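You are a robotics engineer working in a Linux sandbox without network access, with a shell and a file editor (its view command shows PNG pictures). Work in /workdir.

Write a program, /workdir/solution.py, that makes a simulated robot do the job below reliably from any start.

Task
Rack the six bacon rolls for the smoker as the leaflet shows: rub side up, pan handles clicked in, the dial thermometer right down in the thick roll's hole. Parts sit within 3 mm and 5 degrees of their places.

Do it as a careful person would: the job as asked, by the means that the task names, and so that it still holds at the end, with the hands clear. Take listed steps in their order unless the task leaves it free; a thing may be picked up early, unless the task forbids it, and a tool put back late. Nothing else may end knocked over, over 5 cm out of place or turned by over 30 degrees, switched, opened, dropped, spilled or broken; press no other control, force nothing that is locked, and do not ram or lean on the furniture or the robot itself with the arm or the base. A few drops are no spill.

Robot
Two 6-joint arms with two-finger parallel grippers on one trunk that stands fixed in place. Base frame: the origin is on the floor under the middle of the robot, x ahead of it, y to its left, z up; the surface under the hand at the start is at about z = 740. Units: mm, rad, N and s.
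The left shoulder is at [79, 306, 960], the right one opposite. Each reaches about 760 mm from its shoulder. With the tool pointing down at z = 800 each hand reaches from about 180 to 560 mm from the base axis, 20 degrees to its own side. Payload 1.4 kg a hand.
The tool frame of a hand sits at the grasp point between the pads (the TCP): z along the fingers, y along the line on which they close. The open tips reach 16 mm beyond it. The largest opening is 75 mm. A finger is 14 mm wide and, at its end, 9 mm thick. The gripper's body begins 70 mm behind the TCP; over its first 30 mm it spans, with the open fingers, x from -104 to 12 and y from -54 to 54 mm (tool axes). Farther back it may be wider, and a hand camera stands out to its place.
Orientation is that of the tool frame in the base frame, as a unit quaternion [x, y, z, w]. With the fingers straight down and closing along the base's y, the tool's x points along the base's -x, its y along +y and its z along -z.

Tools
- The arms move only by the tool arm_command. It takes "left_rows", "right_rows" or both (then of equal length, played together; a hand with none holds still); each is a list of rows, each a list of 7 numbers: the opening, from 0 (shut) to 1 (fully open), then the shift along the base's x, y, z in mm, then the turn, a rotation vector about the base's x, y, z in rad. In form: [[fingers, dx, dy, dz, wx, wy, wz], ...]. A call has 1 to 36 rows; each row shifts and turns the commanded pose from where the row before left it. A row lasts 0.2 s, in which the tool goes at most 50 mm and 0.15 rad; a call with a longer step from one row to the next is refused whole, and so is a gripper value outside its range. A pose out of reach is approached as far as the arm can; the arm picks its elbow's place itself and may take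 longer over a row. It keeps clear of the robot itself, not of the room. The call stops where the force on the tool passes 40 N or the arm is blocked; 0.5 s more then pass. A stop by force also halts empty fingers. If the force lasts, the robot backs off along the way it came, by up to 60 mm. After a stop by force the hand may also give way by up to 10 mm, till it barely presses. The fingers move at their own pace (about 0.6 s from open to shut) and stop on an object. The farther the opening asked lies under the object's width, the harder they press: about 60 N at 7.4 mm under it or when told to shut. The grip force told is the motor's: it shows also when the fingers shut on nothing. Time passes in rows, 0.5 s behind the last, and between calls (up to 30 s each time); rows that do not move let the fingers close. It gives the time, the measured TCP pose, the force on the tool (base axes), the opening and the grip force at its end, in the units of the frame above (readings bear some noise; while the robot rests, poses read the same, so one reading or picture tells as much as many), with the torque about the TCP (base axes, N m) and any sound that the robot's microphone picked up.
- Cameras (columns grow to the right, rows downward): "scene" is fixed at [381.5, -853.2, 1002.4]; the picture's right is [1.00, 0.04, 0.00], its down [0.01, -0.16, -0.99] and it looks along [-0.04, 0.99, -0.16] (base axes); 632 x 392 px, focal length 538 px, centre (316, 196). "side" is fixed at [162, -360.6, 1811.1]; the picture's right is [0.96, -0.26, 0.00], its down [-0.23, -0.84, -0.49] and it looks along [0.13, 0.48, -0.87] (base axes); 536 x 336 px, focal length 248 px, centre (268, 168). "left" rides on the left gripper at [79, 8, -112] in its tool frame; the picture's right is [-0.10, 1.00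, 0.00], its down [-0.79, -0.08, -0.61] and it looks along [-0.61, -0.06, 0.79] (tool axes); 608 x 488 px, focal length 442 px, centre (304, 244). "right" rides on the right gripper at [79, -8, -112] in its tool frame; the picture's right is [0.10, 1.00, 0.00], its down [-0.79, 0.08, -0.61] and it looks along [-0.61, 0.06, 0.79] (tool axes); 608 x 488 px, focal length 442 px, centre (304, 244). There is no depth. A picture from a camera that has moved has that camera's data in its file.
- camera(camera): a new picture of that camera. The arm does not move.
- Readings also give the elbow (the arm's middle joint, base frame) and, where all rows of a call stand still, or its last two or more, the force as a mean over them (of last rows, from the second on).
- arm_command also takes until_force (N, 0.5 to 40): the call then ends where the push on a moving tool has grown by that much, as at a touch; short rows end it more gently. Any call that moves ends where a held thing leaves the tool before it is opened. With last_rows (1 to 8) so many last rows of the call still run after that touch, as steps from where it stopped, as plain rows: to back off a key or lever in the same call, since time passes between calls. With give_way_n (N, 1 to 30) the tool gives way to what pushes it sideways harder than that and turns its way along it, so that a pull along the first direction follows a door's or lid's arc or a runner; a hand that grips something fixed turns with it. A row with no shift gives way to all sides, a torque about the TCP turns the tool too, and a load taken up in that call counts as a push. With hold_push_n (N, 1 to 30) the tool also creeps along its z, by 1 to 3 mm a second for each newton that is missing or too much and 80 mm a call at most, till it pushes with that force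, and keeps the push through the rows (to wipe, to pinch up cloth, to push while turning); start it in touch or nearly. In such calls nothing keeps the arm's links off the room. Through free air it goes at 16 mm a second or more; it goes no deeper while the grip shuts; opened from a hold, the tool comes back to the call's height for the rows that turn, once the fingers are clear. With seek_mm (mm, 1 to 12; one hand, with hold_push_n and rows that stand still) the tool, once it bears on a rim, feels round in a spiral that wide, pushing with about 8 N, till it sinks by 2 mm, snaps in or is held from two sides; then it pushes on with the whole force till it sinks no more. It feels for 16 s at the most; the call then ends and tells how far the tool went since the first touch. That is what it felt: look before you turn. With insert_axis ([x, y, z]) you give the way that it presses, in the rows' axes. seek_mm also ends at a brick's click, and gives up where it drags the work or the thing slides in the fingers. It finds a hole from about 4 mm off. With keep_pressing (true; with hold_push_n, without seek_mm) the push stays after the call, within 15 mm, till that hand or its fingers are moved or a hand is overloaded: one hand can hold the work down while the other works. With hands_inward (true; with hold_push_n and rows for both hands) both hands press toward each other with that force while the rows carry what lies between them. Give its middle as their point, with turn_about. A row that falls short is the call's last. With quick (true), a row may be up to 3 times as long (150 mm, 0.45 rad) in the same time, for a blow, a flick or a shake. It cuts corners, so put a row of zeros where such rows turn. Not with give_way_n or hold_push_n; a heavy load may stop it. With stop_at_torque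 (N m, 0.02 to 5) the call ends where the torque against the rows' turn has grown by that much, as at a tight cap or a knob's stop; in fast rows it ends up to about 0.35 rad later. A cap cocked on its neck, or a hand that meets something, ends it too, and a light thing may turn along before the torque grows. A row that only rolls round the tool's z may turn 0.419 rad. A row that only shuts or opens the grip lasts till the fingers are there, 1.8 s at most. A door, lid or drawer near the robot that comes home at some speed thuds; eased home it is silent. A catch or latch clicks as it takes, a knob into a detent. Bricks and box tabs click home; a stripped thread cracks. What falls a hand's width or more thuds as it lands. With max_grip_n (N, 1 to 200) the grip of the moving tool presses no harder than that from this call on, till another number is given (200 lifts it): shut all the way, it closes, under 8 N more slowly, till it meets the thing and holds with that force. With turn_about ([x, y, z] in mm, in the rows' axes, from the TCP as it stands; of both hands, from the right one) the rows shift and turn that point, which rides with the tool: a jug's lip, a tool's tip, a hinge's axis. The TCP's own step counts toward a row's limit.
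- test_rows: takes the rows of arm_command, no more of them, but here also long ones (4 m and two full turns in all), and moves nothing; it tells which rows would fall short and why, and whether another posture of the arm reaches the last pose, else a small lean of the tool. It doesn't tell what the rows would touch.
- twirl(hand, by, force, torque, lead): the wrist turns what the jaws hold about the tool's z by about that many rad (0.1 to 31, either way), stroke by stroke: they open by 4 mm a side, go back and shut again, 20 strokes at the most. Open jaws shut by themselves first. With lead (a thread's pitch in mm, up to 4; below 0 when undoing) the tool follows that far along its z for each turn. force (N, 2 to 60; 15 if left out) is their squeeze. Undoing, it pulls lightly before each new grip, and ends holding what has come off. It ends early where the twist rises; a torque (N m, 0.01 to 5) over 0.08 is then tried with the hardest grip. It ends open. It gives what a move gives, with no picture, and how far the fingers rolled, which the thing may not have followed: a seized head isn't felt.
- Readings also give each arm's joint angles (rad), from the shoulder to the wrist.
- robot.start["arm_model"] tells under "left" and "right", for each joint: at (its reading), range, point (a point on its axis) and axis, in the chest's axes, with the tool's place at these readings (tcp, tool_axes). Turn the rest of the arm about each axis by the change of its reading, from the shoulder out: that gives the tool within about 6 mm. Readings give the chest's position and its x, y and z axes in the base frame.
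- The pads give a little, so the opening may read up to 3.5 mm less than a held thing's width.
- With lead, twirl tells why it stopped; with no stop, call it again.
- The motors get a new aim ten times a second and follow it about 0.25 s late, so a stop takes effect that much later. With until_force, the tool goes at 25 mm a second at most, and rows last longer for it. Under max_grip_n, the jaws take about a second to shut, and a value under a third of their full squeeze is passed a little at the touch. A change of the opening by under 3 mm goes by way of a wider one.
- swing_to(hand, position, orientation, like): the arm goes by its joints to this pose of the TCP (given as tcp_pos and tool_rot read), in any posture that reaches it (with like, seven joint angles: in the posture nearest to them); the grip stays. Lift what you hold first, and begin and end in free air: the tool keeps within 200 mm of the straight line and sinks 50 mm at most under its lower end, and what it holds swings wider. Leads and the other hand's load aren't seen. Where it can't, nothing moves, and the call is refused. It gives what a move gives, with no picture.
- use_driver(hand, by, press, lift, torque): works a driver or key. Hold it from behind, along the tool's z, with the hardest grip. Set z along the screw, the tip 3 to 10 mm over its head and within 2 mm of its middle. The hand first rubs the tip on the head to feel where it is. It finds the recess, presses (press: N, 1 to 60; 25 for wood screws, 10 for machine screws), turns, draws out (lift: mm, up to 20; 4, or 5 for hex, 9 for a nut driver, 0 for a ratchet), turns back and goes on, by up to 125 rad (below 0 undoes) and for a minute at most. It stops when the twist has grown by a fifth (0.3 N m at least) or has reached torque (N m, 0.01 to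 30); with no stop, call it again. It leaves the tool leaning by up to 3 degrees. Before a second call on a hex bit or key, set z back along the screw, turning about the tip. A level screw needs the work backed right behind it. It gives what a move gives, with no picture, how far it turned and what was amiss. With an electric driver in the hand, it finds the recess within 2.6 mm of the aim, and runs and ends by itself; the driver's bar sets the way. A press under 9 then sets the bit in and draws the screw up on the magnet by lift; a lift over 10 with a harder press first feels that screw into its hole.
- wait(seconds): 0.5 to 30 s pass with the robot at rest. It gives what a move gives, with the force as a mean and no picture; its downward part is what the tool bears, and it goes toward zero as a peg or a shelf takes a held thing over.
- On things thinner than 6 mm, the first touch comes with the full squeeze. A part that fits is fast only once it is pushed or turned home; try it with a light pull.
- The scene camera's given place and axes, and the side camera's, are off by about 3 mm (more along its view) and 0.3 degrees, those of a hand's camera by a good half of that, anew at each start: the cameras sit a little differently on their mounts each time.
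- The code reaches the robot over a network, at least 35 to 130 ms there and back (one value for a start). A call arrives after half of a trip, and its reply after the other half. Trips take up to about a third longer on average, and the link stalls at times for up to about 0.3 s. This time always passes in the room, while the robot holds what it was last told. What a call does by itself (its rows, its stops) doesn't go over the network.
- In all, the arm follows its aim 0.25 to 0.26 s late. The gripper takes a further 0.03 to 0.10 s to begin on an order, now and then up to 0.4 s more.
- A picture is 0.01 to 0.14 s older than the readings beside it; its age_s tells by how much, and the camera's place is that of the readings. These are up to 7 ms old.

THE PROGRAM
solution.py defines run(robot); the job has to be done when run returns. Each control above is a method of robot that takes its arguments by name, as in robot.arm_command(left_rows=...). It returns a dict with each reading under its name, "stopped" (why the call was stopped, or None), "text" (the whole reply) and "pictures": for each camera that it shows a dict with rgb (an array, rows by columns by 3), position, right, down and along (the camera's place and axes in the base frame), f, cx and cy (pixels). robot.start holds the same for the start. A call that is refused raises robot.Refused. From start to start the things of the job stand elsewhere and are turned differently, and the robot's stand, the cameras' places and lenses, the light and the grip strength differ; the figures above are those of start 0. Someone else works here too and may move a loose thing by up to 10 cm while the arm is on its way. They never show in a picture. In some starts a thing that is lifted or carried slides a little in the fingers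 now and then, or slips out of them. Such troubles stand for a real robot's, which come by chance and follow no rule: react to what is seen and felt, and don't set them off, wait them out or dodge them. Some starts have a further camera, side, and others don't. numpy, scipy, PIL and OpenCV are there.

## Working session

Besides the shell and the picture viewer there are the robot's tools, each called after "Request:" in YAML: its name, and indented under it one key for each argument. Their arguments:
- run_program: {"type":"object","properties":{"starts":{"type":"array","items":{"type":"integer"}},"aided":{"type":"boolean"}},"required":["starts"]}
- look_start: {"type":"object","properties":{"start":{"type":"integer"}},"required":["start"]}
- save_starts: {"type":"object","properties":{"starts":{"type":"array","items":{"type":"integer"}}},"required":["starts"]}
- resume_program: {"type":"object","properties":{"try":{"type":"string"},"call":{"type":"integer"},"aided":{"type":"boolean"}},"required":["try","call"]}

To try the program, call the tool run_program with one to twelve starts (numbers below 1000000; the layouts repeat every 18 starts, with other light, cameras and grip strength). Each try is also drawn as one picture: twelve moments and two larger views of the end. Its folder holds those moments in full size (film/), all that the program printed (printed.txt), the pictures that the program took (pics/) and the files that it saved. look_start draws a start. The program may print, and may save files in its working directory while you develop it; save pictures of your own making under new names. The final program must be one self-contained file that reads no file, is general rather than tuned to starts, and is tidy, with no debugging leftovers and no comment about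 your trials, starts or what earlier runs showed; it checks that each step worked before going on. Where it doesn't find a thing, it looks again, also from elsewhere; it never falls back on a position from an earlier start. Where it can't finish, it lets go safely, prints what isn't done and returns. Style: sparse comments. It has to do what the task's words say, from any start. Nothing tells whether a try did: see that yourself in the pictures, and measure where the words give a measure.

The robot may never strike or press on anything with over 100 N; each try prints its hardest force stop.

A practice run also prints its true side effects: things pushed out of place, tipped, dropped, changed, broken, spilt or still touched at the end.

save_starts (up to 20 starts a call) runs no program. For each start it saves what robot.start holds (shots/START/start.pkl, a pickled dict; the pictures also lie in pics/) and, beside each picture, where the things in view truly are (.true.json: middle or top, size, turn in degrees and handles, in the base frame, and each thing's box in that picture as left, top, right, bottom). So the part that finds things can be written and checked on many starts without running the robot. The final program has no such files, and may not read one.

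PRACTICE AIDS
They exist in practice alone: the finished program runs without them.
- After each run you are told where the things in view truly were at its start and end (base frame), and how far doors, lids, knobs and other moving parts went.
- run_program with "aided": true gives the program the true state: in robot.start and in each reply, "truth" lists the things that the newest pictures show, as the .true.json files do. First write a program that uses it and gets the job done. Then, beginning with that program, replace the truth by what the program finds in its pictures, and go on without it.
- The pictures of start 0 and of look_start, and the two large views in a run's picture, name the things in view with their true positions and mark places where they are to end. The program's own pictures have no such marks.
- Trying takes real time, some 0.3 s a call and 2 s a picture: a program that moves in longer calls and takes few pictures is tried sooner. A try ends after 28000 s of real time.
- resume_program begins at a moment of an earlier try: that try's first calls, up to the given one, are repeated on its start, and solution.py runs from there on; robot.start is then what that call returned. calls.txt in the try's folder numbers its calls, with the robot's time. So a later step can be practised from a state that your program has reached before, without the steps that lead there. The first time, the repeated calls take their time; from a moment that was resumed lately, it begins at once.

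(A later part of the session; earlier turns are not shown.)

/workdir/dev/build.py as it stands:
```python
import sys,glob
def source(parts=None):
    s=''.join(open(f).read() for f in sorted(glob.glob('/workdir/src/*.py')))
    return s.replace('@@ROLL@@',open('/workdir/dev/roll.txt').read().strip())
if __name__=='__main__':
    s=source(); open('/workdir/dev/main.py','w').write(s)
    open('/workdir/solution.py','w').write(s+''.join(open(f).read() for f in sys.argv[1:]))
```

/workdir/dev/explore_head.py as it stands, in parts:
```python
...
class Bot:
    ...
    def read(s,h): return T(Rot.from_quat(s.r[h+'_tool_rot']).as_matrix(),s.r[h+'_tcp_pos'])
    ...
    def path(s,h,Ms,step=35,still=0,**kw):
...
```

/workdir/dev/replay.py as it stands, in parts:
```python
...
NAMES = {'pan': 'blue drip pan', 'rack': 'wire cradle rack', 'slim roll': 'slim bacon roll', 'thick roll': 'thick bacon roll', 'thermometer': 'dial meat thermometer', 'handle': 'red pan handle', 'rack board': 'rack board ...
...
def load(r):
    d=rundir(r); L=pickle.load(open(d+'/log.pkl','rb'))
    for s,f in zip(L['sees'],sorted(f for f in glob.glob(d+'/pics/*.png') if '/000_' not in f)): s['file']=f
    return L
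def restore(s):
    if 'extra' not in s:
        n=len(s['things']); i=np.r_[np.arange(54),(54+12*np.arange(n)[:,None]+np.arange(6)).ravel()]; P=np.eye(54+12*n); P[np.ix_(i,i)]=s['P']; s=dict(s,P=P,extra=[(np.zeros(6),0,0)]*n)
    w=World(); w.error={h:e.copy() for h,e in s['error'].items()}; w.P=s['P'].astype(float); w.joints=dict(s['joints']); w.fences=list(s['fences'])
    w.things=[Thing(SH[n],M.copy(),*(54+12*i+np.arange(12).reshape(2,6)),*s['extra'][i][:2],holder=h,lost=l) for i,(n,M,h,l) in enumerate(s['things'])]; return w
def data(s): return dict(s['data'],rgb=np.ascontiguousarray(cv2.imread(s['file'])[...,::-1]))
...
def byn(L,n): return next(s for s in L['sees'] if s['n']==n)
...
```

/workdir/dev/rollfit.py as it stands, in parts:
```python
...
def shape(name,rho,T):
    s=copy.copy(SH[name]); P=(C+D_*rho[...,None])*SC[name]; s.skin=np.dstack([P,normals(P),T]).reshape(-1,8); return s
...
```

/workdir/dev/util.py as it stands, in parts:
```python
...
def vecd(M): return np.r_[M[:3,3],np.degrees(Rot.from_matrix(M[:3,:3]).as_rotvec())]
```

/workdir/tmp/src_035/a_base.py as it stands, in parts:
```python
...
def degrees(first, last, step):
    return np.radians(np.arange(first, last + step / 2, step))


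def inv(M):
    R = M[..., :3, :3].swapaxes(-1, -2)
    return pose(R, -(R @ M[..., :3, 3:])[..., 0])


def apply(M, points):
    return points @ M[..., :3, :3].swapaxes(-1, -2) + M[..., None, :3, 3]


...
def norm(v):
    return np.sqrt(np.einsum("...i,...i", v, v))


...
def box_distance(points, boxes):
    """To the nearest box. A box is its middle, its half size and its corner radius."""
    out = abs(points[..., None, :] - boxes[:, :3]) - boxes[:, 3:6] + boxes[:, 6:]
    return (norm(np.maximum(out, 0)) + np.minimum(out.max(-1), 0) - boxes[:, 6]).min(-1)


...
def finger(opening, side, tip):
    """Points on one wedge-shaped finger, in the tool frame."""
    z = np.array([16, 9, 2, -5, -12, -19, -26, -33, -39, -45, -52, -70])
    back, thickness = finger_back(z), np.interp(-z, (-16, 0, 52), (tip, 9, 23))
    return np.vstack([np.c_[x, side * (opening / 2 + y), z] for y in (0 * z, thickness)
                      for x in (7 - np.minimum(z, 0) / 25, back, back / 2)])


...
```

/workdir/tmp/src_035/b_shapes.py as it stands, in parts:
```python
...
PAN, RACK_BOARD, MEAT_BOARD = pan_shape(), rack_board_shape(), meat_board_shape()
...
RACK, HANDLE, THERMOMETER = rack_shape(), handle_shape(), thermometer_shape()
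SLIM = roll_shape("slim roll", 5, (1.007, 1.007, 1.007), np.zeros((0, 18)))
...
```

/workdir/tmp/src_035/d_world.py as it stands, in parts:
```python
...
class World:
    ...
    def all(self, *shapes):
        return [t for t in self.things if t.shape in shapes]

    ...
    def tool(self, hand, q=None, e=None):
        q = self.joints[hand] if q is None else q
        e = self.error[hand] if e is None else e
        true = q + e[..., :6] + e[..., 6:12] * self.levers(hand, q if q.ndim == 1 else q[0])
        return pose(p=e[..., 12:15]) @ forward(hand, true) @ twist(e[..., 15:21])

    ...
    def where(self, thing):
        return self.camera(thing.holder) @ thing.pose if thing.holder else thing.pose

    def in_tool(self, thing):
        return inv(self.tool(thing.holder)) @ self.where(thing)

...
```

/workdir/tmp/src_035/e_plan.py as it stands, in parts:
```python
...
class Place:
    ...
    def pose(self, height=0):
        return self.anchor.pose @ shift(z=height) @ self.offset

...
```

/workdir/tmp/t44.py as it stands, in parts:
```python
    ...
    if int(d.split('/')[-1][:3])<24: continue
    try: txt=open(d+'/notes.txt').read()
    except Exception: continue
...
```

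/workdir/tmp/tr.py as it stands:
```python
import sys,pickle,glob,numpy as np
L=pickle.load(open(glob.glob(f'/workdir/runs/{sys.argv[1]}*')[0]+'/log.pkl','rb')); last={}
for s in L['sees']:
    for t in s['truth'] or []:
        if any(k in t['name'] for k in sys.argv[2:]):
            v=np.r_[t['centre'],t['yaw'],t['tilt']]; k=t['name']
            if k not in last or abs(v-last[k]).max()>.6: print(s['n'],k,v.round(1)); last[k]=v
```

```bash
cd /workdir && python tmp/tr.py 035_start111 "wire cradle rack" | cut -c1-100 | awk '{k=$5$6$7$8$9; if(!(k in s)){s[k]=1; print}}' | tail -14; RAW=1 SC=.7 C=3 python dev/replay.py 035_start111:173,175,177,197,293,295; sed -n 220,221p runs/035_start111/printed.txt; python - <<'E'
import sys; sys.path.insert(0,'/workdir/dev')
from replay import *
L=load('035_start111')
for n in (173,175,177,197,203,293,295):
    d=data(byn(L,n)); rgb=d['rgb'].astype(float); print(n,rgb[-60:,150:-150].mean((0,1)),rgb.mean((0,1)))
for n in (290,293,295,297,299,301):
    w=restore(byn(L,n)['post']); P=w.all(PAN)[0].pose
    print(n,[vecd(inv(P)@t.pose)[[0,1,2,5]] for t in w.all(RACK)],[(inv(P)@t.pose)[:3,3] for t in w.all(SLIM)[:2]])
E
```

```text
68 wire cradle rack [376.  41. 757. -90.   0.]
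78 wire cradle rack [ 228. -267.  801.  -89.    0.]
80 wire cradle rack [255.  41. 803. -90.   3.]
82 wire cradle rack [255.  41. 779. -90.   0.]
84 wire cradle rack [255.  41. 759. -90.   0.]
86 wire cradle rack [256.  42. 758. -90.   0.]
91 wire cradle rack [256.  41. 757. -90.   0.]
153 wire cradle rack [376.  38. 757. -90.   0.]
288 wire cradle rack [256.  42. 757. -90.   0.]
434 wire cradle rack [378.  39. 792. -90.   0.]
436 wire cradle rack [375.  43. 808. -90.   0.]
438 wire cradle rack [375.  44. 779. -90.   0.]
440 wire cradle rack [375.  42. 758. -90.   0.]
448 wire cradle rack [375.  41. 758. -90.   0.]
173 [57.79 56.61 55.83] [107.75  98.79  92.47]
175 [58.2  57.01 56.28] [95.82 86.95 80.93]
177 [73.22 71.54 70.42] [96.92 90.05 85.55]
197 [70.67 70.27 70.62] [119.76 112.05 105.51]
203 [46.26 44.47 41.48] [115.88 107.07  97.61]
293 [63.98 59.3  53.91] [119.38 104.63  95.19]
295 [84.18 81.57 79.78] [130.42 113.74 103.59]
290 [array([61.55, -3.91,  4.08,  0.09]), array([-58.95,  -0.65,   4.45,  -0.16])] [array([61.2 , -1.04, 35.72]), array([ 59.8 , -81.01,  36.  ])]
293 [array([61.22, -3.84,  4.24,  0.06]), array([-59.06,  -0.48,   4.5 ,  -0.15])] [array([61.33, -1.02, 35.64]), array([ 59.86, -80.99,  35.93])]
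295 [array([61.11, -3.81,  4.19,  0.13]), array([-59.05,  -0.49,   4.52,  -0.15])] [array([61.45, -0.98, 35.68]), array([ 59.95, -81.21,  35.97])]
297 [array([60.9 , -3.89,  4.29,  0.11]), array([-59.16,  -0.47,   4.56,  -0.13])] [array([61.42, -1.13, 35.62]), array([ 59.91, -81.19,  35.96])]
299 [array([60.9 , -3.95,  4.27,  0.08]), array([-59.18,  -0.51,   4.46,  -0.13])] [array([61.42, -1.19, 35.61]), array([ 59.87, -81.3 ,  35.91])]
301 [array([60.93, -3.99,  4.24,  0.08]), array([-59.17,  -0.55,   4.42,  -0.18])] [array([61.5 , -1.18, 35.65]), array([ 60.01, -81.41,  35.87])]
```

View /workdir/tmp/m.png

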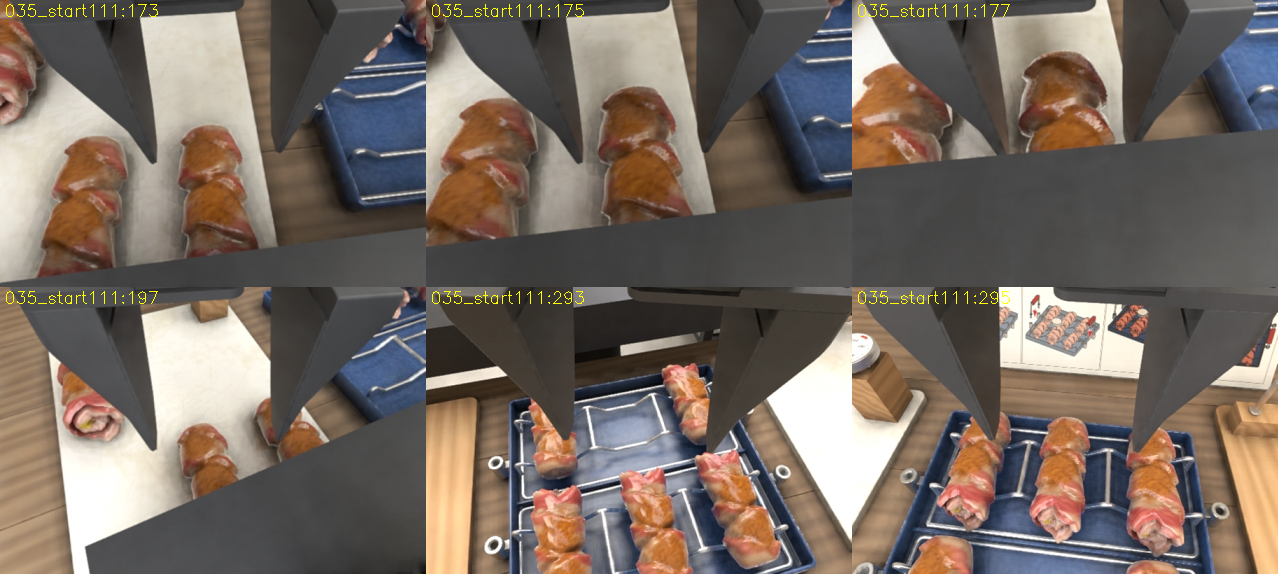

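```bash
cd /workdir && cat > tmp/t47.py <<'E'
import sys; sys.path.insert(0,'/workdir/dev')
from replay import *
for d in sorted(glob.glob('runs/035*')):
    L=load(d.split('/')[-1]); tp=next(t for s in L['sees'] for t in s['truth'] or [] if t['name']==NAMES['pan'])
    for s in (L['sees'][25],L['sees'][len(L['sees'])//2],L['sees'][-1])[1:2]:
        w=restore(s['post']); print(d[-3:],s['n'],'pan off',w.all(PAN)[0].pose[:2,3]-tp['centre'][:2],'L',w.error['left'][12:15],'R',w.error['right'][12:15], np.degrees(w.error['left'][:6]).round(1))
E
python tmp/t47.py
```

```text
106 228 pan off [-3.45 37.43] L [ 3.26 22.61 -1.13] R [15.9  27.89 -2.09] [ 1.5 -0.7  0.3  2.7 -0.1  3.1]
108 138 pan off [9.76 1.13] L [16.82  3.71 -0.68] R [12.21 -2.12  3.19] [ 0.9 -0.6  0.1  1.5  3.4  3.2]
109 141 pan off [ 4.85 -5.92] L [13.94 -7.74 -2.42] R [ 7.   -5.93 -1.61] [ 0.7 -0.3 -0.2  2.6  1.2  2.3]
110 153 pan off [13.17 -9.41] L [23.92  0.35 -1.12] R [-9.46 -1.34  4.26] [-1.7  0.1  0.  -0.2 -0.3 -2.2]
111 241 pan off [13.18 -5.87] L [ 6.32 -0.01  1.85] R [11.4  -1.78 -1.48] [-0.6 -0.3 -0.1 -2.5  0.9  0.9]
112 148 pan off [10.37  7.19] L [-7.2   2.09 -0.1 ] R [23.74  3.4  -8.72] [ 0.  -0.9  0.5 -4.2 -1.5  3.1]
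113 161 pan off [5.12 4.25] L [ 3.5  13.84 -0.57] R [18.68  7.47 -4.21] [ 0.3 -0.6 -0.2 -1.1  3.2 -3.8]
114 157 pan off [10.48  4.24] L [ 1.01 12.16  0.31] R [13.31  5.62  0.25] [ 1.2 -0.3 -0.2 -2.2  4.3 -2.4]
115 140 pan off [11.7  -1.59] L [15.2   0.26  2.32] R [34.81 -2.39 -4.6 ] [ 0.1 -0.   0.   0.2 -0.3 -2.2]
116 135 pan off [ 5.94 -3.66] L [-4.18 -9.91  3.01] R [ 8.34 -8.19 -0.64] [ 0.3 -0.1 -0.  -2.  -2.2 -2.4]
117 155 pan off [13.38 12.13] L [10.44 12.83  4.91] R [16.63 14.04 -3.12] [-0.8 -0.5  0.2 -1.4 -2.  -2.2]
124 212 pan off [-1.55 -0.47] L [ 9.09 -8.24 -2.86] R [11.31 -1.94 -3.31] [ 0.7 -1.4  0.6  2.8 -0.   3.2]
```

```bash
cd /workdir && cat > tmp/t48.py <<'E'
"""rack shifts while a roll is set down"""
import sys; sys.path.insert(0,'/workdir/dev')
from replay import *
rows=[]
for d in sorted(glob.glob('runs/0[23]*')):
    r=d.split('/')[-1]
    if int(r[:3])<24: continue
    try: L=load(r)
    except Exception: continue
    S=L['sees']
    for i in range(3,len(S)-1):
        a,b=S[i],S[i+1]
        ha=[t for t in a['post']['things'] if t[2] and 'roll' in t[0]]; hb=[t for t in b['post']['things'] if t[2]]
        if not ha or hb: continue
        w=restore(a['post']); t=next(t for t in w.things if t.holder); h=t.holder; P=w.all(PAN)[0].pose; M=inv(P)@w.where(t)
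        if abs(M[:2,3]).max()>100 or M[2,3]>48: continue
        rack=min(w.all(RACK),key=lambda k:norm(k.pose[:3,3]-w.where(t)[:3,3]))
        tp=next(u for s in S for u in s['truth'] or [] if u['name']==NAMES['pan']); want=np.array(tp['centre'][:2])+(inv(P)@rack.pose)[:2,3]
        def tr(s):
            c=[u['centre'][:2] for u in s['truth'] or [] if u['name']==NAMES['rack'] and norm(np.array(u['centre'][:2])-want)<20]; return np.array(c[0]) if c else None
        seq=[tr(s) for s in S[i-3:i+2]]
        if seq[-1] is None or seq[-2] is None: continue
        first=next(x for x in seq if x is not None)
        calls=[c for c in L['calls'] if a['n']<c[0]<b['n']]
        op=calls[-2][3][h+'_gripper_width'] if len(calls)>1 else 0
        T=w.tool(h); fing=np.vstack([finger(op,1,9),finger(op,-1,9)]); dense=np.vstack([fing[:,:]]+[np.linspace(fing[k],fing[k+12*3],5) for k in (0,12,24,1,13,25,72,84,96,73,85,97)])
        cl=box_distance(apply(inv(rack.pose)@T,dense),RACK.boxes).min(); R=inv(P)@T
        rel=(inv(rack.pose)@w.where(t))[:3,3]
        rows.append((r,b['n'],t.shape.name[:4],(seq[-2]-first),(seq[-1]-seq[-2]),round(cl,1),R[:3,2].round(2),M[:3,3].round(1),round(op,1),(inv(P)@rack.pose)[:2,3].round(1),w.in_tool(t)[:3,3].round(1),np.array(calls[0][3][h+'_ft_force'])))
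print(len(rows))
for x in rows:
    if max(abs(x[3]).max(),abs(x[4]).max())>=1.5: print(*x)
cl=np.array([x[5] for x in rows]); big=np.array([abs(x[4]).max()>=1.5 for x in rows]); one=np.array([abs(x[4]).max()>=.5 for x in rows])
for lo,hi in ((-9,0),(0,1),(1,2),(2,3),(3,5),(5,30)): k=(cl>=lo)&(cl<hi); print(lo,hi,k.sum(),big[k].sum(),one[k].sum())
pickle.dump(rows,open('tmp/rackshift.pkl','wb'))
E
python tmp/t48.py
```

```text
89
035_start111 153 slim [0. 0.] [ 0. -3.] 1.4 [ 0.  0. -1.] [61.5 -0.3 38.1] 51.6 [61.7 -1.4] [ 0.2 -0.6  9.7] [ 1.6 -2.1  0.4]
-9 0 2 0 0
0 1 10 0 0
1 2 31 1 3
2 3 18 0 0
3 5 19 0 0
5 30 6 0 0
```

```bash
cd /workdir && cat > tmp/t49.py <<'E'
"""all rack shifts in the pan"""
import sys,re; sys.path.insert(0,'/workdir/dev')
from replay import *
n=0
for d in sorted(glob.glob('runs/0[23]*')):
    r=d.split('/')[-1]
    if int(r[:3])<24 or int(r[:3]) in (27,28,30,31,34): continue
    try: L=load(r)
    except Exception: continue
    S=L['sees']; tp=np.array(next(u for s in S for u in s['truth'] or [] if u['name']==NAMES['pan'])['centre'][:2]); last={}; n+=1
    notes=open(d+'/notes.txt').read().split('\n')
    for s in S:
        held=[t[0] for t in s['post']['things'] if t[2]]
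        if 'rack' in held: last={}; continue
        for u in s['truth'] or []:
            if u['name']==NAMES['rack'] and u['centre'][2]<759 and abs(u['centre'][1]-tp[1])<12:
                k=u['centre'][0]>tp[0]; p=np.array(u['centre'][:2])-tp-(60.5 if k else -60.5,0)
                if k in last and abs(p-last[k][0]).max()>=1.5:
                    i,j=[next(q for q,l in enumerate(notes) if l.startswith(f' #{m} ')) for m in (last[k][1],s['n'])]
                    put=[l for l in notes[:j] if l.startswith(('PUT','PICK'))][-1]; wk=[l for l in notes[:j] if l.startswith('WORK')][-1]
                    print(r,'far' if k else 'near',last[k][1],s['n'],last[k][0],'->',p,wk[8:],'|',re.sub(r'at \[.*?\]','',put)[:90])
                    for l in [l for l in notes[max(i-4,0):j+2] if 'm#' in l or '=>' in l][-3:]: print('        ',l.strip())
                last[k]=p,s['n']
print(n)
E
python tmp/t49.py
```

```text
035_start111 far 150 153 [ 0.5 -1. ] -> [ 0.5 -4. ] far middle roll | PUT slim0 w=42.2 final=True  z=[-0.01, 0.0, -1.0] intool [-0.1 -0.6  9.8]
         m#147 [0.2 0.2 9.3 0.1 0.2 0. ] F [-0.5, -0.2, 0.4]
         m#149 [ 0.6  0.1  1.8 -0.1  0.1 -0.3] F [0.1, 0.7, -0.1]
         => off [ 0.6  0.6  0.2 -0.3 -0.  -0.4]
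21
```

```bash
cd /workdir && wc -l src/*.py && cat src/a_base.py && cat src/e_plan.py
```

```text
  208 src/a_base.py
  277 src/b_shapes.py
  348 src/c_vision.py
  385 src/d_world.py
  140 src/e_plan.py
  236 src/f_hands.py
  439 src/g_job.py
 2033 total
"""Racks six bacon rolls in the drip pan, sets the thermometer and clicks in the handles.

Known shapes are matched to the hand cameras' pictures. A Kalman filter turns the matches into
poses of the things and into corrections of the arms' readings. Units: mm, rad, N.
"""
import itertools
import re
from collections import Counter
from contextlib import suppress
from dataclasses import dataclass, field

import cv2
import numpy as np
from scipy.ndimage import gaussian_filter1d, maximum_filter1d
from scipy.spatial import ConvexHull
from scipy.spatial.transform import Rotation

TABLE = 740.0
SIDE = {"left": 1, "right": -1}
FULL_OPENING = 75.0


class Stuck(Exception):
    """The job cannot go on."""


# ---------------------------------------------------------------- poses (4 x 4, or stacks of them)

def pose(R=np.eye(3), p=(0, 0, 0)):
    R, p = np.asarray(R, float), np.asarray(p, float)
    M = np.zeros(np.broadcast_shapes(R.shape[:-2], p.shape[:-1]) + (4, 4))
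    M[..., :3, :3], M[..., :3, 3], M[..., 3, 3] = R, p, 1
    return M


def shift(x=0, y=0, z=0):
    return pose(p=(x, y, z))


def turn(axis, angle):
    i, j = (axis + 1) % 3, (axis + 2) % 3
    M = pose(p=np.zeros(np.shape(angle) + (3,)))
    M[..., i, i] = M[..., j, j] = np.cos(angle)
    M[..., j, i], M[..., i, j] = np.sin(angle), -np.sin(angle)
    return M


def rx(angle):
    return turn(0, angle)


def ry(angle):
    return turn(1, angle)


def rz(angle):
    return turn(2, angle)


def degrees(first, last, step):
    return np.radians(np.arange(first, last + step / 2, step))


def inv(M):
    R = M[..., :3, :3].swapaxes(-1, -2)
    return pose(R, -(R @ M[..., :3, 3:])[..., 0])


def apply(M, points):
    return points @ M[..., :3, :3].swapaxes(-1, -2) + M[..., None, :3, 3]


def chain(*stacks):
    """All products of one pose from each stack."""
    out = np.eye(4)[None]
    for stack in stacks:
        out = (out[:, None] @ np.reshape(stack, (-1, 4, 4))).reshape(-1, 4, 4)
    return out


def twist(v):
    v = np.array(v, float)
    return pose(Rotation.from_rotvec(v[..., 3:]).as_matrix(), v[..., :3])


def untwist(M):
    return np.concatenate([M[..., :3, 3], Rotation.from_matrix(M[..., :3, :3]).as_rotvec()], -1)


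def adjoint(M):
    R = M[:3, :3]
    return np.block([[R, np.cross(M[:3, 3], R.T).T], [np.zeros((3, 3)), R]])


def gap(A, B):
    """Distance and angle between two poses."""
    v = untwist(inv(A) @ B)
    return norm(v[..., :3]), norm(v[..., 3:])


def norm(v):
    return np.sqrt(np.einsum("...i,...i", v, v))


def unit(v):
    return v / np.maximum(norm(v), 1e-9)[..., None]


def ramp(x, low, high):
    return np.clip((x - low) / (high - low), 0, 1)


def grid(*axes):
    return np.array(list(itertools.product(*axes)), float)


def box_distance(points, boxes):
    """To the nearest box. A box is its middle, its half size and its corner radius."""
    out = abs(points[..., None, :] - boxes[:, :3]) - boxes[:, 3:6] + boxes[:, 6:]
    return (norm(np.maximum(out, 0)) + np.minimum(out.max(-1), 0) - boxes[:, 6]).min(-1)


def spread(*sigmas):
    return np.diag(np.square(np.hstack(sigmas), dtype=float))


# ---------------------------------------------------------------- the arms

DOWN = ry(np.pi)
JOINT_LOW = np.array([-2.58, -1.536, 0.58, -1.536, -1.536, -2.059])
JOINT_HIGH = np.array([2.58, 2.059, 3.054, 1.536, 1.536, 2.059])
WRIST_TO_TCP = (43.8, 0, 166.4)
TRUNK = np.array([(0, 0, TABLE, 148, 414, 108, 0)]
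                 + [(60, 300 * s, 930, 42, 42, 100, 30) for s in SIDE.values()])
CAMERA = {hand: pose(p=(79, 7.7 * s, -112.4)) @ rz(s * 0.0974) @ ry(-0.6585) @ rz(np.pi / 2)
          for hand, s in SIDE.items()}


def shoulder(hand):
    return np.array([60, 300 * SIDE[hand], 960.0])


def forward(hand, q):
    q = np.moveaxis(q, -1, 0)
    return (shift(*shoulder(hand)) @ rz(q[0]) @ shift(20) @ ry(q[1]) @ shift(z=264) @ ry(q[2])
            @ shift(-60, 0, 245) @ ry(q[3]) @ shift(z=73.9) @ rx(q[4]) @ rz(q[5])
            @ shift(*WRIST_TO_TCP))


def backward(hand, M):
    """Joint angles for tool poses; out of reach, the elbow's angle falls below its limit."""
    wrist = M[..., :3, 3] - M[..., :3, :3] @ WRIST_TO_TCP - shoulder(hand)
    q0 = np.arctan2(wrist[..., 1], wrist[..., 0])
    A = rz(-q0) @ M
    pitch = np.arctan2(A[..., 0, 2], A[..., 2, 2]) % (2 * np.pi)
    r = norm(wrist[..., :2]) - 20 - 73.9 * np.sin(pitch)
    z = wrist[..., 2] - 73.9 * np.cos(pitch)
    upper, fore = 264, np.hypot(245, 60)
    c = (r * r + z * z - upper ** 2 - fore ** 2) / (2 * upper * fore)
    bend = np.arccos(np.clip(c, -1, 1))
    q1 = np.arctan2(r, z) - np.arctan2(fore * np.sin(bend), upper + fore * np.cos(bend))
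    q2 = bend + np.arctan2(60, 245) - 100 * np.maximum(c - 1, 0)
    return np.stack([q0, q1, q2, pitch - q1 - q2, -np.arcsin(np.clip(A[..., 1, 2], -1, 1)),
                     np.arctan2(A[..., 1, 0], A[..., 1, 1])], -1)


def finger_back(z):
    return np.interp(-z, (-16, 30, 52), (-7, -50, -104))


def finger(opening, side, tip):
    """Points on one wedge-shaped finger, in the tool frame."""
    z = np.array([16, 9, 2, -5, -12, -19, -26, -33, -39, -45, -52, -70])
    back, thickness = finger_back(z), np.interp(-z, (-16, 0, 52), (tip, 9, 23))
    return np.vstack([np.c_[x, side * (opening / 2 + y), z] for y in (0 * z, thickness)
                      for x in (7 - np.minimum(z, 0) / 25, back, back / 2)])


def in_fingers(points, opening):
    """Whether points in the tool frame are in the way of the fingers or of the palm."""
    x, y, z = np.moveaxis(points, -1, 0)
    beside = (abs(y) > opening / 2) & (abs(y) < opening / 2 + 30)
    return (z < 19) & (x < 14) & (x > finger_back(z) - 8) & (beside | (z < -55))


def hand_points(hand, opening):
    palm = grid(np.linspace(-104, 12, 6), np.linspace(-56, 56, 6), [-70])
    wrist = np.vstack([grid((-104, -46, 12), (-56, 0, 56), (-100, -135)),
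                       grid((-89, -44, 1), (-45, 0, 45), (-170, -205))])
    camera = apply(CAMERA[hand], grid((-22, 0, 22), (-20, 0, 20), (-24, 4)))
    return np.vstack([finger(opening, 1, 9), finger(opening, -1, 9), palm, wrist, camera])


def joint_room(q):
    return np.minimum(q - JOINT_LOW, JOINT_HIGH - q).min(-1)


def allowed(hand, q):
    """Whether hand and wrist keep off the trunk, and the wrist off the table's things."""
    tools, points = forward(hand, q), hand_points(hand, 70)
    axes = rz(q[:, 0]) @ ry(q[:, 1:4].sum(1))
    wrist = apply(tools, -np.array([WRIST_TO_TCP]))
    wrist = np.hstack([wrist, wrist - 73.9 * axes[:, None, :3, 2]])
    out = (box_distance(wrist, TRUNK).min(1) > 62) & (wrist[:, 1, 2] > TABLE + 150)
    near = out & (tools[:, 0, 3] < 360)
    corners = points[ConvexHull(points).vertices]
    out[near] = box_distance(apply(tools[near], corners), TRUNK).min(1) > 21
    return out


# ---------------------------------------------------------------- planning

STEP_COST = 12
RUN_UP = 70                     # mm that the hand comes in and goes off along its fingers


@dataclass(eq=False)
class Place:
    anchor: Thing
    offset: np.ndarray
    final: bool = False
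    cost: float = 0
    deeper: float = 0           # than the thing's usual depth

    def pose(self, height=0):
        return self.anchor.pose @ shift(z=height) @ self.offset

    def feet(self, shape):
        heights = shape.hull @ self.offset[2, :3]
        return shape.hull[heights < heights.min() + 3]


def free_places(world, thing, board, stances=np.eye(4), drop=0, cost=0):
    """Places at the roomiest spots on a board."""
    shape = thing.shape
    points = shape.hull if shape.skin is None else shape.skin[::7, :3]
    spots = grid(np.arange(-105, 106, 15), np.arange(-60, 61, 15), [12])
    reach = np.ptp(shape.hull, axis=0).max() / 2
    rings = np.vstack([circle((0, 0, 30), r, 16)[:, :3] for r in np.arange(10, reach + 30, 15)])
    around = apply(board.pose, (spots[:, None] + rings).reshape(-1, 1, 3))
    room = world.clearance(around, thing).reshape(len(spots), -1).mean(1) - norm(spots) / 300
    offsets = []
    for _ in range(3):
        spot = spots[room.argmax()]
        room[norm(spots - spot) < 70] = -np.inf
        for M in chain(rz(degrees(0, 315, 45)), stances):
            offsets.append(shift(*spot[:2], 10 + drop - (points @ M[2, :3]).min()) @ M)
    clear = world.clearance(apply(board.pose @ shift(z=12) @ offsets, points), thing)
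    return [Place(board, M, cost=cost) for M, c in zip(offsets, clear) if c > 8]


def lift(shape):
    return 80 if shape is THERMOMETER else shape.depth + 18


def open_for(width, room):
    return np.minimum(width + room, FULL_OPENING)


def grasp_costs(world, thing, hand, at, grasps, widths, leeway):
    """How awkward each grasp is, with the thing at each pose; inf where it cannot be done."""
    tools = (at[:, None] @ grasps).reshape(-1, 4, 4)
    openings = np.tile(open_for(widths, 8), len(at))
    shut = hand_points(hand, 0)
    slide, outer = hand_points(hand, 1) - shut, ConvexHull(shut).vertices
    shut, slide = np.vstack([shut, shut[outer] - (0, 0, RUN_UP)]), np.vstack([slide, slide[outer]])
    down, lean = -tools[:, 2, 2], abs(tools[:, 2, 1])
    fair = down > -.1 if thing.shape.plugs else (down > .3 - .1 * leeway) & (lean < .72 + .1 * leeway)
    lowest = (tools[:, 2, :3] @ shut[outer].T).min(1) + tools[:, 2, 3]
    i = np.flatnonzero(fair & (lowest > TABLE - 4))
    free, costs = np.ones(len(i)), np.full(len(tools), np.inf)
    for up, back in ((lift(thing.shape), 0), (0, RUN_UP), (0, 0)):
        q = world.joints_for(hand, shift(z=up) @ tools[i] @ shift(z=-back))
        free = np.minimum(free, joint_room(q))
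        ok = free > -.05 * min(leeway, 1)
        ok[ok] = allowed(hand, q[ok])
        i, free = i[ok], free[ok]
    for part in np.array_split(np.arange(len(i)), 1 + len(i) // 2000):
        k = i[part]
        clear = world.clearance(apply(tools[k], shut + slide * openings[k, None, None]), thing)
        costs[k] = (np.where(clear > .5 - 3.5 * leeway, 0, np.inf) + 3 * np.maximum(-clear, 0)
                    + (np.arccos(down[k].clip(-1, 1)) / .5) ** 2 + (lean[k] / .2) ** 2
                    + 5 * ramp(-free[part], -.25, 0) ** 2 + 4 * ramp(-clear, -8, 0) ** 2)
    for sore in world.sore[hand]:
        far = norm(tools[i, :3, 3] - sore[:3, 3])
        turned_by = norm((tools[i] - sore)[:, :3, :3].reshape(-1, 9))
        costs[i] += 6 * np.exp(-(far / 30) ** 2 - (turned_by / .45) ** 2)
    return costs.reshape(len(at), len(grasps))


class Plan:
    """The cheapest way to bring a thing to a goal, setting it down at stops if need be."""

    def __init__(self, world, thing, goals, stops=(), leeway=0):
        self.world, self.thing, self.places, self.leeway = world, thing, [*goals, *stops], leeway
        self.at = np.reshape([p.pose() for p in self.places], (-1, 4, 4))
        self.to_go = np.array([p.cost for p in goals] + [np.inf] * len(stops))
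        if stops:
            costs = self.costs(self.at)
            for _ in range(3):
                onward = (costs + self.to_go[:, None]).min(0)
                self.to_go = np.minimum(self.to_go, STEP_COST + (costs + onward).min(1))

    def costs(self, at, which=slice(None)):
        """For each pose, the costs of the left hand's grasps and then of the right hand's."""
        shape = self.thing.shape
        return np.hstack([shape.dislike[which] / 2
                          + grasp_costs(self.world, self.thing, hand, at, shape.grasps[which],
                                        shape.widths[which], self.leeway) for hand in SIDE])

    def pick(self):
        """Cost, hand, grasp and width for taking the thing where it lies."""
        shape = self.thing.shape
        here = self.costs(self.thing.pose[None]).reshape(2, -1)
        which, useful = np.flatnonzero(here.min(0) < np.inf), self.to_go < np.inf
        if not len(which):
            return np.inf, None
        onward = self.costs(self.at[useful], which) + self.to_go[useful, None]
        costs = here[:, which].ravel() + onward.min(0, initial=np.inf)
        hand, k = divmod(costs.argmin(), len(which))
        return costs.min(), list(SIDE)[hand], shape.grasps[which[k]], shape.widths[which[k]]

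    def put(self):
        """Cost and place for setting the thing down as it sits in the hand."""
        grasp = inv(self.world.in_tool(self.thing))[None]
        costs = grasp_costs(self.world, self.thing, self.thing.holder, self.at, grasp,
                            np.array([self.thing.width + 2]), self.leeway + 1)[:, 0] + self.to_go
        return min(zip(costs, self.places), key=lambda pair: pair[0], default=(np.inf, None))


def joint_path(start, end, rise):
    """From one posture to another, with the wrist raised on the way."""
    t = np.linspace(0, 1, 61)[:, None]
    edge = .22 * (rise > 0)
    along = ramp(t, edge / 2, 1 - edge / 2)
    q = start + (end - start) * along
    reach = 20 + 264 * np.sin(q[:, 1:2]) + 252 * np.sin(q[:, 1:2] + q[:, 2:3] - .24)
    bump = np.sin(np.pi / 2 * ramp(np.minimum(t, 1 - t), 0, .22))
    q = q + bump * rise / np.maximum(reach, 200) * np.array([0, -1, 0, 1, 0, 0])
    return np.clip(q, np.minimum(JOINT_LOW, np.minimum(start, end)), JOINT_HIGH)


def vantages(hand, target, distances):
    """Tool poses from which the hand's camera sees the target clear of the fingers."""
    tools = chain(rz(degrees(-180, 160, 20)), ry(-degrees(0, 40, 10)), DOWN)
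    cameras = tools @ CAMERA[hand]
    ray = cameras[:, :3, :3] @ unit(np.array([0, -.24, 1]))
    return np.vstack([pose(p=target - d * ray - cameras[:, :3, 3]) @ tools for d in distances])
```

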